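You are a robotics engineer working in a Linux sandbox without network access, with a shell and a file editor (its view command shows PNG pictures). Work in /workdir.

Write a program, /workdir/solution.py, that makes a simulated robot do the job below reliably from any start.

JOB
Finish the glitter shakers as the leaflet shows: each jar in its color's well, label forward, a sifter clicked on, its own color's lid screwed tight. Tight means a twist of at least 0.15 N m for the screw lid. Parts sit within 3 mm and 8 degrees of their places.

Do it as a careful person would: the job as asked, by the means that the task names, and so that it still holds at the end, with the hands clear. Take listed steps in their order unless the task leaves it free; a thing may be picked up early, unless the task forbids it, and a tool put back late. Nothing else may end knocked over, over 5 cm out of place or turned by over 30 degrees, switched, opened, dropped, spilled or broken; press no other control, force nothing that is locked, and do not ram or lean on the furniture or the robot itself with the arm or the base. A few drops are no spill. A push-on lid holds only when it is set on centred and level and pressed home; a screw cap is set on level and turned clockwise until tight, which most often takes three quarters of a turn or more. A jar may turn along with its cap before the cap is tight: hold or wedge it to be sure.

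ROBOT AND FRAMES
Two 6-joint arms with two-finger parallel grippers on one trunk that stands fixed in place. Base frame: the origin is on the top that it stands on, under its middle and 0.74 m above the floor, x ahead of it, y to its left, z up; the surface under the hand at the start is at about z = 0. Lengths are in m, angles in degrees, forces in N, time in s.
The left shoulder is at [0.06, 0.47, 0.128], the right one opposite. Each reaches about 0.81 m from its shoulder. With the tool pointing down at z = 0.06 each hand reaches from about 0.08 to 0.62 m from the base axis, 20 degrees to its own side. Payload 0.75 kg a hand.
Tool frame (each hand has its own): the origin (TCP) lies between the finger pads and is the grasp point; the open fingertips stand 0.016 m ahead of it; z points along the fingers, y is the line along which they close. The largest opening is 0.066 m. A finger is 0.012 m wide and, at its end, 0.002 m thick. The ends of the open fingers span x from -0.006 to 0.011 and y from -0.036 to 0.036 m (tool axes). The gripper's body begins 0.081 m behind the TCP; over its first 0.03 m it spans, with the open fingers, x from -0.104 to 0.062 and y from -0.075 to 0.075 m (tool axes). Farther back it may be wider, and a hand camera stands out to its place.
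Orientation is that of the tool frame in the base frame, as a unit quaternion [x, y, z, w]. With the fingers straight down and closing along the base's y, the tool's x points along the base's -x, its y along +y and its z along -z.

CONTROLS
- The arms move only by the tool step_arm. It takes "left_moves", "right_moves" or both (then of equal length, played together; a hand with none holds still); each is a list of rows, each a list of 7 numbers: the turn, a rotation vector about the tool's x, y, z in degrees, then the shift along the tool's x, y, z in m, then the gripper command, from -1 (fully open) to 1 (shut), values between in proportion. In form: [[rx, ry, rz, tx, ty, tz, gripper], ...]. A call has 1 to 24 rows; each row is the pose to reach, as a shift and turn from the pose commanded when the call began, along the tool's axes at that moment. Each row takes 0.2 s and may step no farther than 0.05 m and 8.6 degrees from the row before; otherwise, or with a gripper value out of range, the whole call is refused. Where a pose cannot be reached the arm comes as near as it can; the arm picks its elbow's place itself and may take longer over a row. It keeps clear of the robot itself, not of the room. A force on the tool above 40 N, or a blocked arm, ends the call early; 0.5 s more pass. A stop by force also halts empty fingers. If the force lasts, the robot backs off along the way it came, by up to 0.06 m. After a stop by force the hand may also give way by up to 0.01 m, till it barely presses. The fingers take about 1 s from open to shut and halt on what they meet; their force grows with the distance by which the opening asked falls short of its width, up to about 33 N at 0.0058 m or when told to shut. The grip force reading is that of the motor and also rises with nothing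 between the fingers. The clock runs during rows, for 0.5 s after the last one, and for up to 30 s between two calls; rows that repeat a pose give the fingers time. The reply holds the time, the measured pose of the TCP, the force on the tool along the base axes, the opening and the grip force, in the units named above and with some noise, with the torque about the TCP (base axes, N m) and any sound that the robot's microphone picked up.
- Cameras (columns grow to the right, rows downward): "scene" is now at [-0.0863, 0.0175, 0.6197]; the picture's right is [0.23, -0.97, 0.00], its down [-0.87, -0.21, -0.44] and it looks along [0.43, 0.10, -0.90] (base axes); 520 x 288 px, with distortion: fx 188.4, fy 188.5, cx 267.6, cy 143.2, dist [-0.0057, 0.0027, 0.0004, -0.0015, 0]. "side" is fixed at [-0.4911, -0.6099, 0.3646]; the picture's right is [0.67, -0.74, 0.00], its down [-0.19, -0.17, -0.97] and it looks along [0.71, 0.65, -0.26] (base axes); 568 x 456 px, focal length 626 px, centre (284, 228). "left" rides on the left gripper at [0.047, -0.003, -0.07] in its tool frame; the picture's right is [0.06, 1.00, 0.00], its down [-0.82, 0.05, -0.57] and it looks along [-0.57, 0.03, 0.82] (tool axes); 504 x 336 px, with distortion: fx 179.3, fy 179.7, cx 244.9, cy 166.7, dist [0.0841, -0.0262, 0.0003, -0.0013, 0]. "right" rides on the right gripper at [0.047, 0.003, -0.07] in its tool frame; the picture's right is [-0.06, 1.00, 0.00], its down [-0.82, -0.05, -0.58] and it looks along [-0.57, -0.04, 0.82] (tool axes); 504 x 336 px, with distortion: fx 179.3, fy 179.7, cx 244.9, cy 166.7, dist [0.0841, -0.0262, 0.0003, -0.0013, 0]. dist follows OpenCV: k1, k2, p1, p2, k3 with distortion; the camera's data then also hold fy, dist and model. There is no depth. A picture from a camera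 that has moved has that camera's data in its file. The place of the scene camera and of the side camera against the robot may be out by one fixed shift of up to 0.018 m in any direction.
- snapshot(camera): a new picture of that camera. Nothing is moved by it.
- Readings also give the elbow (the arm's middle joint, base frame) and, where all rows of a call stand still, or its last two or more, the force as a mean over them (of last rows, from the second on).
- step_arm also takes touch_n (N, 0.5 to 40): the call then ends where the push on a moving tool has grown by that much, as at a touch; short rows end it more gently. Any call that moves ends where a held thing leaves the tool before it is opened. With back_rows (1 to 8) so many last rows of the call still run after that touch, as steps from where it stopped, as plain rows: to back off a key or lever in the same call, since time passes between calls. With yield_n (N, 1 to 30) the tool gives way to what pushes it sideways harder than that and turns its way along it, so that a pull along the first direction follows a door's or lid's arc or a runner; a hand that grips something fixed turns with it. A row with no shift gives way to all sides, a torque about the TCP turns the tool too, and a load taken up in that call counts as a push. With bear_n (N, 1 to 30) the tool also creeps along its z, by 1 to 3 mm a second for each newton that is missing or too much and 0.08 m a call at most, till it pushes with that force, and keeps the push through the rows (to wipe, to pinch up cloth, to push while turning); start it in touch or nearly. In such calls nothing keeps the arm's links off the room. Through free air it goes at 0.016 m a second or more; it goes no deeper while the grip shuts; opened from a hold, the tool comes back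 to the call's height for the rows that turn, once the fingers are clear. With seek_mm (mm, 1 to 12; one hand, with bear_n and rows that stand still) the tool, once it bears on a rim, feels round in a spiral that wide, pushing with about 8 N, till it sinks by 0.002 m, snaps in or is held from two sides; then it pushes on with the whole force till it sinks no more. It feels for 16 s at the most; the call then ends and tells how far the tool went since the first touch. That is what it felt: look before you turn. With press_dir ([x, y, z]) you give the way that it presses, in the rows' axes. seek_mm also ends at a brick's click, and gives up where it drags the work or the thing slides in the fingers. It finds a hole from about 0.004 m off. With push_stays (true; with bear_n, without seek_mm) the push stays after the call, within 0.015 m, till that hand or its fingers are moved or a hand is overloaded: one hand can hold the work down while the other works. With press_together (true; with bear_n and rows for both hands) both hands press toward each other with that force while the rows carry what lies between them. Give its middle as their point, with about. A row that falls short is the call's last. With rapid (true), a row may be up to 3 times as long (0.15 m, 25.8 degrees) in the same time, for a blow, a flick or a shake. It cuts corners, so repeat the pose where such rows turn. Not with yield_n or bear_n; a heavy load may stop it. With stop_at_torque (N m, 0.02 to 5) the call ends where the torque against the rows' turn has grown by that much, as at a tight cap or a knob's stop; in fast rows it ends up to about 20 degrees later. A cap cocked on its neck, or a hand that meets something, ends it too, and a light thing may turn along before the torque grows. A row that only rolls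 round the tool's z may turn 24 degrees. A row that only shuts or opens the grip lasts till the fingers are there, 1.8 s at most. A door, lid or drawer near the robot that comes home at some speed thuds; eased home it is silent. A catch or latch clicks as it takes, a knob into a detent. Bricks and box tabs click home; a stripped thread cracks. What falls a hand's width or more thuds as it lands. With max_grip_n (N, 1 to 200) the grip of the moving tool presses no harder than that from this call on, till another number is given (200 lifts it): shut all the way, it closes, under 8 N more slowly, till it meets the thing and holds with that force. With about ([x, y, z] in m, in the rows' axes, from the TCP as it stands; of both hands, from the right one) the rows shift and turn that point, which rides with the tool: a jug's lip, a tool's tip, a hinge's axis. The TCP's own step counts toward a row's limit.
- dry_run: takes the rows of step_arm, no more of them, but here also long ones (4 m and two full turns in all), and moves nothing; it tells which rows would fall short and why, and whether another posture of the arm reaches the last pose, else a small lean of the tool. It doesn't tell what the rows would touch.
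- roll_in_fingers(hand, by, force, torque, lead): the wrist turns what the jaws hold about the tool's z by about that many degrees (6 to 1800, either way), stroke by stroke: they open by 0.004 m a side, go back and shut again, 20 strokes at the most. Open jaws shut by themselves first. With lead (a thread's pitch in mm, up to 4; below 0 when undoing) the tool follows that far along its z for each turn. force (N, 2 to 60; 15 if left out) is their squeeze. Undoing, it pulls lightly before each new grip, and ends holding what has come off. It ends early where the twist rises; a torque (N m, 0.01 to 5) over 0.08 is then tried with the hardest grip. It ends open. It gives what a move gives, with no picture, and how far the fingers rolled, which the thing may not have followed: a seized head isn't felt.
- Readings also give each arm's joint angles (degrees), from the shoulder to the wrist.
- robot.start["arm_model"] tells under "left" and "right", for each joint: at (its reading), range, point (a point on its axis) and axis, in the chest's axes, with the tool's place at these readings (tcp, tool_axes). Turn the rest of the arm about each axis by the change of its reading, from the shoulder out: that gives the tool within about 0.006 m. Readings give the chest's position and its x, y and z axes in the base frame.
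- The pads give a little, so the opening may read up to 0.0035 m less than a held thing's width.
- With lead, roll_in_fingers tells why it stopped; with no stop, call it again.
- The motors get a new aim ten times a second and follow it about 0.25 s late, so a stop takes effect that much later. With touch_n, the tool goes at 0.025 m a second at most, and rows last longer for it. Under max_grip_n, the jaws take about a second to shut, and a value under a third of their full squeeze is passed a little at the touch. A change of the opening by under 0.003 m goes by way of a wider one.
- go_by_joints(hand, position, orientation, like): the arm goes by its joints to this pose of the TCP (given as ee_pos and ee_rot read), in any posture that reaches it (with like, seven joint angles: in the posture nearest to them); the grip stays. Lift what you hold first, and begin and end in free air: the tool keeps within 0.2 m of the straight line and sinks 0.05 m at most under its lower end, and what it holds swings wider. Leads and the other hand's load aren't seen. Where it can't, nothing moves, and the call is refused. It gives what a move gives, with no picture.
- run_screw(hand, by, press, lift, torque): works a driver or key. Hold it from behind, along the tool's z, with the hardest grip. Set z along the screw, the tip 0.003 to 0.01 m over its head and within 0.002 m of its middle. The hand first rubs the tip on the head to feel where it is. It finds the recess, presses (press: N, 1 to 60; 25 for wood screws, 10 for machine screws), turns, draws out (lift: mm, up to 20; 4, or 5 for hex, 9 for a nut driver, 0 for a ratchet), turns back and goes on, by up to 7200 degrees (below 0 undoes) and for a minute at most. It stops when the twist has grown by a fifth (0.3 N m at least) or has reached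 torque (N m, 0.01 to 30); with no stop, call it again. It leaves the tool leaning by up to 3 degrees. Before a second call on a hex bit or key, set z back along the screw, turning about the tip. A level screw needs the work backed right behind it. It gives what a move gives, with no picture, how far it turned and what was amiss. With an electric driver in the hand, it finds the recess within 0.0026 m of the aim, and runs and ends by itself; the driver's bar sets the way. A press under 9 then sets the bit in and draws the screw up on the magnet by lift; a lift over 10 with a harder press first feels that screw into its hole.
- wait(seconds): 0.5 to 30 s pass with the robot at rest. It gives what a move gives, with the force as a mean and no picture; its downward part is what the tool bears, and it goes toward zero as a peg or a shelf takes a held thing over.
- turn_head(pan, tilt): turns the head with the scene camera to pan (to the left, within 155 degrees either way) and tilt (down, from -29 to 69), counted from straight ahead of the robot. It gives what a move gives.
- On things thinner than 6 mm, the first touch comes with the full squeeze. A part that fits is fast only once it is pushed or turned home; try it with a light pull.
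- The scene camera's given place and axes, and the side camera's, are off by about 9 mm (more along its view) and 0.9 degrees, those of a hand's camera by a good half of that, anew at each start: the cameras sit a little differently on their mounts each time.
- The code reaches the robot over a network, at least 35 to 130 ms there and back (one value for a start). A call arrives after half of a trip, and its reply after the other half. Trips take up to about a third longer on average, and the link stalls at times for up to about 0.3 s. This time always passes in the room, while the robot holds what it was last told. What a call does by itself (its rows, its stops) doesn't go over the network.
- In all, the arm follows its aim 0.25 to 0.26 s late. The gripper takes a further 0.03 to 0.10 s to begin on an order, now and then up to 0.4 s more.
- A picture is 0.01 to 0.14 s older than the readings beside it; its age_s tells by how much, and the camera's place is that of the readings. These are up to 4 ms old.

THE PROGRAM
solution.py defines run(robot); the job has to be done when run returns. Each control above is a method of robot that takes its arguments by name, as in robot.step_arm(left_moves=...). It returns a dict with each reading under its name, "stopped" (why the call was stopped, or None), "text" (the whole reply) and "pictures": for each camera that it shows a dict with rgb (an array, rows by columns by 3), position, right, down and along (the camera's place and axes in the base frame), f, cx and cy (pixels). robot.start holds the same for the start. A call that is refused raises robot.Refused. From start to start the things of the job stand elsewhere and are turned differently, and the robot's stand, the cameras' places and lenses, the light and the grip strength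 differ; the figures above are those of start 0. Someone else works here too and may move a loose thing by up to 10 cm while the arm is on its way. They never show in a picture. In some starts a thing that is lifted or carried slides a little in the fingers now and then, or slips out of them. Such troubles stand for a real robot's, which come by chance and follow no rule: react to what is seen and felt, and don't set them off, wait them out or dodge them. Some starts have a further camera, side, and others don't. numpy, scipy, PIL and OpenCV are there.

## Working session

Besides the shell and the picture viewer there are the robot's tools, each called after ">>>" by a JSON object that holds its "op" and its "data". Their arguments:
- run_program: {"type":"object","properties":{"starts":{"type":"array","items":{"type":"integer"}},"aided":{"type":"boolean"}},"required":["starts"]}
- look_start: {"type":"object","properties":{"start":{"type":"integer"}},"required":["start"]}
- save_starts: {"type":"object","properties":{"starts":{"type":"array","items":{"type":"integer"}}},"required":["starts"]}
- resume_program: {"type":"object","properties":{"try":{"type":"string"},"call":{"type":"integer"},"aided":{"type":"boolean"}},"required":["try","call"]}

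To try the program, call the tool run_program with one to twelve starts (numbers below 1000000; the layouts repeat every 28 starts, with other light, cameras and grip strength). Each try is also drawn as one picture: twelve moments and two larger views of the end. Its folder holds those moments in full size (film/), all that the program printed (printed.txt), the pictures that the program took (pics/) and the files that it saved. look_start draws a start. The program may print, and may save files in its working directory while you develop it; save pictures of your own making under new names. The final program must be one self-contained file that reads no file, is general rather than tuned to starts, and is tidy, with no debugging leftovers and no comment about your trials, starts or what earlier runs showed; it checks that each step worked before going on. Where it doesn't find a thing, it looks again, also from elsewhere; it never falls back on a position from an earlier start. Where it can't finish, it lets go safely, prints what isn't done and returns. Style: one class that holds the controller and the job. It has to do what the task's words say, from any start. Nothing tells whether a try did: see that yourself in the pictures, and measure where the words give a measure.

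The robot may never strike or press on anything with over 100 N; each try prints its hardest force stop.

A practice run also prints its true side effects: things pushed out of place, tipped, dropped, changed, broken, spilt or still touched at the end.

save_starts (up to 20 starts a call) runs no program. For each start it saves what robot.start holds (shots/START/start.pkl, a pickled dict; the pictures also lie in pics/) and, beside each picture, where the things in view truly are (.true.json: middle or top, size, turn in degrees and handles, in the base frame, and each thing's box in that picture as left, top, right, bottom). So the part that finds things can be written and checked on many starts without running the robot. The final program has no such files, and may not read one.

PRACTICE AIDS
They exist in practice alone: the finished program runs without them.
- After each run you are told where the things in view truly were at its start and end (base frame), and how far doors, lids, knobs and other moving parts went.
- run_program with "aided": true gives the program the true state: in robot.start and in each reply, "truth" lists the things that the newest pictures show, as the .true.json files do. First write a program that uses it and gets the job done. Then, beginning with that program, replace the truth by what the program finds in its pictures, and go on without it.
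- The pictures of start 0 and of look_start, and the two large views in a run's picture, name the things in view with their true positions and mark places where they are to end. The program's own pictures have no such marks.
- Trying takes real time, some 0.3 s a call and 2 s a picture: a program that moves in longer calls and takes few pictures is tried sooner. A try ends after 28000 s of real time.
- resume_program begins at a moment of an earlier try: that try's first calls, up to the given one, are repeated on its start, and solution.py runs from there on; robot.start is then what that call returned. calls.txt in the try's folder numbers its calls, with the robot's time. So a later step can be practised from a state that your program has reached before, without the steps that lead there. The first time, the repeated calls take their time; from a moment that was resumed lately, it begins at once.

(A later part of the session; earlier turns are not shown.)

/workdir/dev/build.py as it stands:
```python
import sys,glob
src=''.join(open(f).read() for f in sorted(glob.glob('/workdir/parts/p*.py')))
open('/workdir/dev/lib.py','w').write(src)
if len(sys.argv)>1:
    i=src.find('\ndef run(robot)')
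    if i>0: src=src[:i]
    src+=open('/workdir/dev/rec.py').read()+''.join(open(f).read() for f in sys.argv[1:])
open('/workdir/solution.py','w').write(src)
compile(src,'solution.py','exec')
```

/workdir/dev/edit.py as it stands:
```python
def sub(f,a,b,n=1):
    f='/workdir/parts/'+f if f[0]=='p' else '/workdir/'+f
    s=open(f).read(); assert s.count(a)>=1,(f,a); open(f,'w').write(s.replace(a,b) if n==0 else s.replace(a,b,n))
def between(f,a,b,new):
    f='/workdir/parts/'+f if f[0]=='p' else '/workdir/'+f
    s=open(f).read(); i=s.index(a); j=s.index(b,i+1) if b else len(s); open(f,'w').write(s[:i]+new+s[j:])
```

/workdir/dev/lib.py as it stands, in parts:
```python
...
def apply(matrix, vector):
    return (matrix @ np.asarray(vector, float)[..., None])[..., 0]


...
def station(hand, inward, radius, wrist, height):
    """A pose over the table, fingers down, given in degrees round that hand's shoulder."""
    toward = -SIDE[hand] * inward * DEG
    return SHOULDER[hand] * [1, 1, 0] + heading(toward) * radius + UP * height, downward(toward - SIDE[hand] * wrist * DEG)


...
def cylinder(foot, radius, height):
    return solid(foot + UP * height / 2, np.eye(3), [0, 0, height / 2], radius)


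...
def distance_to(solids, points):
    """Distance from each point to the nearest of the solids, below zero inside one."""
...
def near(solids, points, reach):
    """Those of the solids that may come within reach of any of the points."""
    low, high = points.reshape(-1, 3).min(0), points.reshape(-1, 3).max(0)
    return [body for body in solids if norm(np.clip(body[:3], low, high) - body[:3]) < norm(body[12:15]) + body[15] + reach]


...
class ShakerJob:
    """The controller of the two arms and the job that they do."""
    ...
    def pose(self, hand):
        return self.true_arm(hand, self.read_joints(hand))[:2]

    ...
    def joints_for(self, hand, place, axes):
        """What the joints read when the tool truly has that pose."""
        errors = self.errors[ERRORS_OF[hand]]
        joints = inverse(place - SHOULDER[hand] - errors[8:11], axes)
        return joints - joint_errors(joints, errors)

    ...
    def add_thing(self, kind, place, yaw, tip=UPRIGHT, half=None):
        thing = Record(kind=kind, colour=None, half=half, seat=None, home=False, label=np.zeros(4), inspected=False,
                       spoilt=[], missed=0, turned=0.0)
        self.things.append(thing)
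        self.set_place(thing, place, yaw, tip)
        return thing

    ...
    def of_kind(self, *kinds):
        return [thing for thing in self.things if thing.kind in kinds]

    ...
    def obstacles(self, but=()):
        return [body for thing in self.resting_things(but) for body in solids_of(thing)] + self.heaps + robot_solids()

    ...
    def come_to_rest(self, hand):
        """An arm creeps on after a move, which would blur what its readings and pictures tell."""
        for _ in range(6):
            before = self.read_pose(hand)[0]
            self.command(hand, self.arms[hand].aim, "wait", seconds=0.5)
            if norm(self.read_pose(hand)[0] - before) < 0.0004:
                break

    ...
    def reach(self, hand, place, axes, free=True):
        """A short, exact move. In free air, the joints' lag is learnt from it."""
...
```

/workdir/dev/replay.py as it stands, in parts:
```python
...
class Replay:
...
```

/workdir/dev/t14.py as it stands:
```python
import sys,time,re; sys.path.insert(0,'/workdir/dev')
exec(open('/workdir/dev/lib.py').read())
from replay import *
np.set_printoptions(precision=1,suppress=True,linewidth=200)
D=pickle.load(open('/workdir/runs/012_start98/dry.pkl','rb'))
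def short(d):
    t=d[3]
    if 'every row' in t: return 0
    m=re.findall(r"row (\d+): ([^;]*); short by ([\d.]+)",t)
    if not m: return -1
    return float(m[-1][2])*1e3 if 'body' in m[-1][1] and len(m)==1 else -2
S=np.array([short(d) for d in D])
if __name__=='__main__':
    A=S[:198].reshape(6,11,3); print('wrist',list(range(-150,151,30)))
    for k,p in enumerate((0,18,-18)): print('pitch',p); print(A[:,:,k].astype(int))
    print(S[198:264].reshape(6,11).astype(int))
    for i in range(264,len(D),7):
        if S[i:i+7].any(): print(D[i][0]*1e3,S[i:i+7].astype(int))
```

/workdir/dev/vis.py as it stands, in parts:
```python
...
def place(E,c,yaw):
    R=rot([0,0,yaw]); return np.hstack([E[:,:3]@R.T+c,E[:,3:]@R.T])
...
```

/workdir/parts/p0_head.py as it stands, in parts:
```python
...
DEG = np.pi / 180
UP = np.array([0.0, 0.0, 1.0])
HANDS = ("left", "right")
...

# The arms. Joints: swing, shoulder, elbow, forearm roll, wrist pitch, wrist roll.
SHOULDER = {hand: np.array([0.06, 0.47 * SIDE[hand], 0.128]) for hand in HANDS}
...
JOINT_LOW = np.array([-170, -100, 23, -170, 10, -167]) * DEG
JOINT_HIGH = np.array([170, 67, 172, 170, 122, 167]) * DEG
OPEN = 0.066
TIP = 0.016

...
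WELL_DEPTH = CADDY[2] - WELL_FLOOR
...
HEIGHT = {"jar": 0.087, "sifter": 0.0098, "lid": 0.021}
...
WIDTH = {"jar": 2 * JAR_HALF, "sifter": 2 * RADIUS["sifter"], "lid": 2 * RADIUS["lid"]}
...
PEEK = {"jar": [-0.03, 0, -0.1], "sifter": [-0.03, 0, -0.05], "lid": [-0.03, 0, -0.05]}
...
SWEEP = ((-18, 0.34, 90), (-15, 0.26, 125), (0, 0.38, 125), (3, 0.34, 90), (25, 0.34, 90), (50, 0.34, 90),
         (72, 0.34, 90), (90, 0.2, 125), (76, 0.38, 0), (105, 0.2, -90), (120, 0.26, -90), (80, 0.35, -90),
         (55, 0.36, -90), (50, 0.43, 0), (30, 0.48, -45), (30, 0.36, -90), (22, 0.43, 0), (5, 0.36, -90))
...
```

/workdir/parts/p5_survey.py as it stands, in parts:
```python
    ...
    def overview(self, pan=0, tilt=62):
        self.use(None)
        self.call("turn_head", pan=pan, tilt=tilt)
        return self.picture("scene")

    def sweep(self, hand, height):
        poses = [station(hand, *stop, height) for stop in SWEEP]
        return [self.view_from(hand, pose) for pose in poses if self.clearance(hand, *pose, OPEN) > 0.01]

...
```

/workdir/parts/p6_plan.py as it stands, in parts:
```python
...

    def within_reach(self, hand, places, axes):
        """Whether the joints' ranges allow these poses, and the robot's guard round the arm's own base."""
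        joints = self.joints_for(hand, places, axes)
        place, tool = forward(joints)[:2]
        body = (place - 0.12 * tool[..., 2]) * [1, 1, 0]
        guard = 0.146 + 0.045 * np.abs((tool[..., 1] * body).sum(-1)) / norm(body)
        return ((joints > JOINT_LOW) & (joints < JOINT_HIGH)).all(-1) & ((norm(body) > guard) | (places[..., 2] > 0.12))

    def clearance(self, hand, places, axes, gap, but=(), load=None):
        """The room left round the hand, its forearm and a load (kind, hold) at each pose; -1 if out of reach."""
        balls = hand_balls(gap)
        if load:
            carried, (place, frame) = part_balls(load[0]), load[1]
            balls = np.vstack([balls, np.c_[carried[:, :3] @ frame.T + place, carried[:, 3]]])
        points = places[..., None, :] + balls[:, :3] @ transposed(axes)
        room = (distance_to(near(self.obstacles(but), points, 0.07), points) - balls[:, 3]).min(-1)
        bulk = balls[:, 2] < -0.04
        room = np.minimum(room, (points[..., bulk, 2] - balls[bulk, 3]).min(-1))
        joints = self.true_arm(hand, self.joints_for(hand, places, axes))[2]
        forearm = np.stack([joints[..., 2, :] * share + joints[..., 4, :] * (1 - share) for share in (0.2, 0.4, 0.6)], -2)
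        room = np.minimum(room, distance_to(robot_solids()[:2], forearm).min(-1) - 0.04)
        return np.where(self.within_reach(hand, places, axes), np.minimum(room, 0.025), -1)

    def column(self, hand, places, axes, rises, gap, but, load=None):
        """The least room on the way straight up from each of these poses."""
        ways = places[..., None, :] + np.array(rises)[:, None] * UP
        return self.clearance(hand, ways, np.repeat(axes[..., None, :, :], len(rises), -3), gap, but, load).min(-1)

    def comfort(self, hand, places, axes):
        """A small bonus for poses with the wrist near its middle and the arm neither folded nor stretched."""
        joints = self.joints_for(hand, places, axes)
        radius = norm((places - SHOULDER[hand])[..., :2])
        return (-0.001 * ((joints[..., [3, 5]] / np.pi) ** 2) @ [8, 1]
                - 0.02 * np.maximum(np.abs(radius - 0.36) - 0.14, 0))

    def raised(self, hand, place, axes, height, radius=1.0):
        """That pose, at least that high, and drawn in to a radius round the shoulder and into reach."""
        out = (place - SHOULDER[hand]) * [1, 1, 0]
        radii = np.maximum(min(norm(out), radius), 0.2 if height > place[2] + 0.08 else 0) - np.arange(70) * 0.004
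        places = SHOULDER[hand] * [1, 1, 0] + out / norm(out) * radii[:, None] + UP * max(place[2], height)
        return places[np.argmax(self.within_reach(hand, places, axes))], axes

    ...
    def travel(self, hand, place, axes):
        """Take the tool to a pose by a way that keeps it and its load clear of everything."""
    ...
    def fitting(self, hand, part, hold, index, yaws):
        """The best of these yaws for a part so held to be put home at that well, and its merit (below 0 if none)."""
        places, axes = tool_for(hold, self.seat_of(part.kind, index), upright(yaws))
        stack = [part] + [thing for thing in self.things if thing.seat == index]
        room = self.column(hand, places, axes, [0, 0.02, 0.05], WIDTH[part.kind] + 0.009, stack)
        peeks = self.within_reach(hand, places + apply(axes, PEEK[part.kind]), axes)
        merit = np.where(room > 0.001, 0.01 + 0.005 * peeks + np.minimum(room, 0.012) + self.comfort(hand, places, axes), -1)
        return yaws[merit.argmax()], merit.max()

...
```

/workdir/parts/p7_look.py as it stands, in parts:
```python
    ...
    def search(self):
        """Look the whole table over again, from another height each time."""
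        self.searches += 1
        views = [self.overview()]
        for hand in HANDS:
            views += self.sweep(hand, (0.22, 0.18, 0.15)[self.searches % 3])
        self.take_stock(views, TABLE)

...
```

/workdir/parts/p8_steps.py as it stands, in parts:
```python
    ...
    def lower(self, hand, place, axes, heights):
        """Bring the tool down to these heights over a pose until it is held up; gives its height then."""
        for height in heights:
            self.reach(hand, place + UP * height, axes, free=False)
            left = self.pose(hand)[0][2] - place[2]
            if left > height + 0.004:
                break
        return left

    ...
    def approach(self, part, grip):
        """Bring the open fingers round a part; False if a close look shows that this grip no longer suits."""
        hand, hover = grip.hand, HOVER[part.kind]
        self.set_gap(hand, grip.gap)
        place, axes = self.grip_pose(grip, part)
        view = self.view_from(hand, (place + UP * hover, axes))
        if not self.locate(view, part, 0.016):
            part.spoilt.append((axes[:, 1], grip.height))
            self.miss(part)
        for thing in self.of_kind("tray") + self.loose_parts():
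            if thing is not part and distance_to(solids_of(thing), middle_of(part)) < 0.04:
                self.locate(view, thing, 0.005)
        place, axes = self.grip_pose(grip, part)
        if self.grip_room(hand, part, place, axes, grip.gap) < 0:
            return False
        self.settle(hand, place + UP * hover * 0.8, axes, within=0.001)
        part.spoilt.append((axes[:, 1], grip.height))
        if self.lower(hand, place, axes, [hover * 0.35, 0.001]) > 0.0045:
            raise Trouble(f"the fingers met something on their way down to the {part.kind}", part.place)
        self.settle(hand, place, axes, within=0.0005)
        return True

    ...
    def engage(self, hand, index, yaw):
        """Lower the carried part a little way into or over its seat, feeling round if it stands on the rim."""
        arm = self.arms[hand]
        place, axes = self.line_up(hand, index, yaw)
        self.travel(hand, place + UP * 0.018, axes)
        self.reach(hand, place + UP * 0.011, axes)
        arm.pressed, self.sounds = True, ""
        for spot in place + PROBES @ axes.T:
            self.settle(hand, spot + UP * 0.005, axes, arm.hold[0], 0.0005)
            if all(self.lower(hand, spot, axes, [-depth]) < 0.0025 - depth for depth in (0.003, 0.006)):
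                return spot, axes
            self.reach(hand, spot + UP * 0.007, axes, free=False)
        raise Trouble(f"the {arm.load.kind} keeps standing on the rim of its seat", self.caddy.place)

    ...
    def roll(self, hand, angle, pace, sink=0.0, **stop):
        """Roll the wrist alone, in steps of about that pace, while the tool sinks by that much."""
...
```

```bash
cd /workdir && export OMP_NUM_THREADS=1 && python3 - <<'E'
exec(open('dev/edit.py').read())
between('p6_plan.py','    def within_reach(','    def clearance(','''    def within_reach(self, hand, places, axes):
        joints = self.joints_for(hand, places, axes)
        return ((joints > JOINT_LOW) & (joints < JOINT_HIGH)).all(-1)

''')
sub('p6_plan.py','''        room = (distance_to(near(self.obstacles(but), points, 0.07), points) - balls[:, 3]).min(-1)
''','''        guard = cylinder(SHOULDER[hand] * [1, 1, 0], *BASE_GUARD)
        room = (distance_to(near(self.obstacles(but) + [guard], points, 0.07), points) - balls[:, 3]).min(-1)
''')
sub('p0_head.py','''OPEN = 0.066
''','''BASE_GUARD = (0.111, 0.087)
OPEN = 0.066
''')
sub('p0_head.py','# The arms. Joints: swing, shoulder, elbow, forearm roll, wrist pitch, wrist roll.','''# The arms. Joints: swing, shoulder, elbow, forearm roll, wrist pitch, wrist roll. The robot keeps
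# each hand out of a cylinder (radius, height) round that arm's base.''')
sub('p6_plan.py','''        room = self.column(hand, places, axes, [0, 0.02, 0.05], WIDTH[part.kind] + 0.009, stack)
        peeks = self.within_reach(hand, places + apply(axes, PEEK[part.kind]), axes)
        merit = np.where(room > 0.001, 0.01 + 0.005 * peeks + np.minimum(room, 0.012) + self.comfort(hand, places, axes), -1)
''','''        rim = WELL_DEPTH if part.kind == "jar" else HEIGHT[part.kind] * 0.85
        room = self.column(hand, places, axes, [0, rim, rim + 0.008], WIDTH[part.kind] + 0.009, stack)
        ease = sum(self.within_reach(hand, places + shift, axes) for shift in (apply(axes, PEEK[part.kind]), UP * 0.05))
        merit = np.where(room > 0.001, 0.01 + 0.005 * ease + np.minimum(room, 0.012) + self.comfort(hand, places, axes), -1)
''')
sub('p8_steps.py','''        self.travel(hand, place + UP * 0.018, axes)
        self.reach(hand, place + UP * 0.011, axes)
''','''        self.travel(hand, *self.raised(hand, place + UP * 0.018, axes, 0))
        self.reach(hand, *self.raised(hand, place + UP * 0.011, axes, 0))
''')
sub('p8_steps.py','''            left = self.pose(hand)[0][2] - place[2]
            if left > height + 0.004:
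''','''            if self.pose(hand)[0][2] - place[2] > height + 0.002:
                self.come_to_rest(hand)
            left = self.pose(hand)[0][2] - place[2]
            if left > height + 0.004:
''')
sub('p8_steps.py','''        if self.lower(hand, place, axes, [hover * 0.35, 0.001]) > 0.0045:
''','''        if all(self.lower(hand, place, axes, heights) > 0.004 for heights in ([hover * 0.35, 0.001], [-0.002])):
''')
E
python3 dev/build.py; cat > dev/t16.py <<'E'
__name__='x'
exec(open('/workdir/dev/t14.py').read())
R=Replay('012_start98') if False else Replay('013_start119'); J=ShakerJob(R)
bl=[];fr=[]
for d,s in zip(D[264:],S[264:]):
    r=J.column('right',d[0],d[1],[0,.02,.05,.1,.15,.184],OPEN,[])
    if r>-1: (bl if s>0 else fr).append(r*1e3) if s>=0 else 0
print(np.sort(bl)); print(np.sort(fr)[:30])
E
python3 dev/t16.py; (python3 dev/plantest.py $(seq 0 13) > tmp/pt1.txt 2>&1 &) ; python3 dev/plantest.py $(seq 14 27) > tmp/pt2.txt 2>&1; sleep 20; cat tmp/pt1.txt tmp/pt2.txt
```

```text
[-48.2 -46.5 -35.2 -33.8 -32.1 -27.3 -26.2 -26.2 -26.1 -24.  -24.  -23.  -23.  -18.1 -17.4 -17.4 -17.4 -17.4 -17.4 -17.4 -17.4 -17.4 -16.6 -16.5 -13.6 -13.1 -12.7 -11.7 -11.5 -11.1  -9.4  -7.3  -5.4
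   1.    3.1]
[-5.1 -2.7  3.9  4.3  4.6  7.3  7.5  8.9  9.5 10.3 10.5 10.5 11.2 11.3 12.  12.3 12.5 13.7 14.  14.1 14.6 15.3 15.4 15.4 16.2 16.4 16.5 16.8 16.8 17.1]
0 16 5s 12 lJ lJ lJ rJ rS lS rS > lS rS > lS lL rL rL > lL rL > lL
1 16 4s 12 lJ lJ lJ lJ lS rS rS rS > lS lL lL rL rL
2 16 4s 12 lJ lJ lJ > rJ lJ > rJ rS rS rS lS > rS rL rL rL rL(p10) > rL
3 16 5s 12 lJ lJ lJ lJ lS rS rS rS > lS lL rL rL > lL rL(p10) > lL
4 16 4s 12 lJ lJ lJ lJ rS rS rS > lS rS > lS lL rL rL > lL rL > lL
5 15 4s 12 lJ lJ lJ lJ lS lS rS rS rL rL rL > lL rL > lL
Traceback (most recent call last):
  File "/workdir/dev/plantest.py", line 49, in <module>
    t0=time.process_time(); J=model(lay); J.work(); J.use(None)
                              ~~~~~^^^^^
  File "/workdir/dev/plantest.py", line 20, in model
    lf=J.of_kind('leaflet')[0]; w=min((.64,.69,.74),key=lambda w:abs(w-lf.place[0]-.125)); J.heaps=[solid([w+.096,0,.4],np.eye(3),[.108,1,.4])]
       ~~~~~~~~~~~~~~~~~~~~^^^
IndexError: list index out of range
14 16 3s 12 lJ lJ lJ(r0.8) lJ > rJ rS rS rS lS rL rL(r1.8) rL^ rL > lL
15 16 6s 12 lJ lJ lJ lJ > rJ rS rS rS > lS rS > lS rL rL rL > lL rL > lL
16 16 9s 12 lJ lJ lJ lJ rS rS > lS rS(p12) > lS rS > lS lL rL(r1.0) rL > lL rL > lL
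17 16 4s 12 lJ lJ rJ lJ > rJ rS rS rS rS(p24) > lS rL rL rL rL > lL
18 16 7s 12 lJ lJ lJ lJ lS rS > lS rS > lS rS > lS lL rL > lL rL(p12) > lL rL > lL
19 15 3s 12 lJ lJ lJ lJ lS rS rS rS^(r0.9) > lS lL lL lL rL
20 16 5s 12 lJ lJ lJ lJ lS lS(p10) > lS rS > lS rS > lS lL rL > lL rL > lL rL > lL
21 16 5s 12 lJ lJ lJ lJ lS lS rS > lS rS > lS lL rL > lL rL > lL rL > lL
22 16 4s 12 lJ lJ lJ lJ lS lS rS rS > lS lL rL^ rL > lL rL > lL
23 15 5s 12 lJ lJ lJ lJ lS rS rS > lS rS > lS lL rL > lL rL > lL rL > lL
24 16 4s 12 lJ lJ lJ lJ lS lS rS rS > lS lL lL rL(p10) > lL rL > lL
25 16 4s 12 lJ lJ lJ > rJ lJ > rJ rS rS rS(p10) > rS rS(p24) > lS rL rL rL(r2.2) rL > lL
26 16 4s 12 lJ rJ lJ(p18) > rJ lJ > rJ rS rS rS lS rL rL rL rL > lL
27 15 5s 12 lJ lJ rJ(p26) > lJ lJ > rJ rS rS lS rS > lS rL rL > lL rL > lL rL(p24) > rL
```

```bash
cd /workdir && export OMP_NUM_THREADS=1 && python3 - <<'E'
exec(open('dev/edit.py').read())
sub('p8_steps.py','''        if all(self.lower(hand, place, axes, heights) > 0.004 for heights in ([hover * 0.35, 0.001], [-0.002])):
''','''        left = self.lower(hand, place, axes, [hover * 0.35, 0.001])
        if left > 0.007 or left > 0.004 and self.lower(hand, place, axes, [-0.002]) > 0.004:
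''')
sub('dev/plantest.py',"    lf=J.of_kind('leaflet')[0];","    if not J.of_kind('leaflet'): print('no leaflet',lay); J.add_thing('leaflet',[.62,0,0],-90*DEG)\n    lf=J.of_kind('leaflet')[0];")
E
python3 dev/build.py;  (python3 dev/plantest.py 6 7 8 9 > tmp/pt1.txt 2>&1 &) ; python3 dev/plantest.py 10 11 12 13 > tmp/pt2.txt 2>&1; sleep 8; cat tmp/pt1.txt tmp/pt2.txt
```

```text
no leaflet 6
6 16 4s 12 rJ lJ lJ lJ > rJ rS rS rS rS > lS rL rL rL rL > lL
7 15 3s 12 lJ lJ lJ lJ(p12) > lJ lS rS rS rS(p12) > lS lL rL rL rL > lL
8 16 5s 12 lJ lJ lJ lJ > rJ rS rS rS > lS rS(p26) > lS rL rL rL > lL rL > lL
9 16 7s 12 lJ lJ lJ lJ rS > lS rS > lS rS > lS rS > lS lL rL > lL rL > lL rL > lL
10 16 6s 12 lJ lJ lJ lJ lS rS > lS rS > lS rS(p10) > lS lL rL > lL rL > lL rL > lL
11 16 5s 12 lJ lJ lJ lJ > rJ rS rS lS lS rL rL(p12) > lL rL > lL rL(p10) > rL
12 16 5s 12 lJ lJ lJ lJ(r2.8) lS lS rS rS > lS rL rL > lL rL > lL rL > lL
13 15 6s 12 lJ lJ lJ lJ lS rS(p24) > lS rS > lS rS(p12) > lS lL rL > lL rL(p12) > lL rL > lL
```

```bash
cd /workdir && export OMP_NUM_THREADS=1 && python3 - <<'E'
exec(open('dev/edit.py').read())
sub('p5_survey.py','''    def sweep(self, hand, height):
        poses = [station(hand, *stop, height) for stop in SWEEP]
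''','''    def sweep(self, hand, height, aside=0):
        poses = [station(hand, inward + aside, *rest, height) for inward, *rest in SWEEP]
''')
sub('p7_look.py','''        """Look the whole table over again, from another height each time."""
        self.searches += 1
        views = [self.overview()]
        for hand in HANDS:
            views += self.sweep(hand, (0.22, 0.18, 0.15)[self.searches % 3])
''','''        """Look the whole table over again, from other places each time."""
        self.searches += 1
        height, aside = ((0.24, -20), (0.18, -10), (0.15, 6))[self.searches % 3]
        views = [self.overview(aside)]
        for hand in HANDS:
            views += self.sweep(hand, height, aside)
''')
E
python3 dev/build.py dev/trace.py && python3 -c "import solution"
```

```text
(no output)
```

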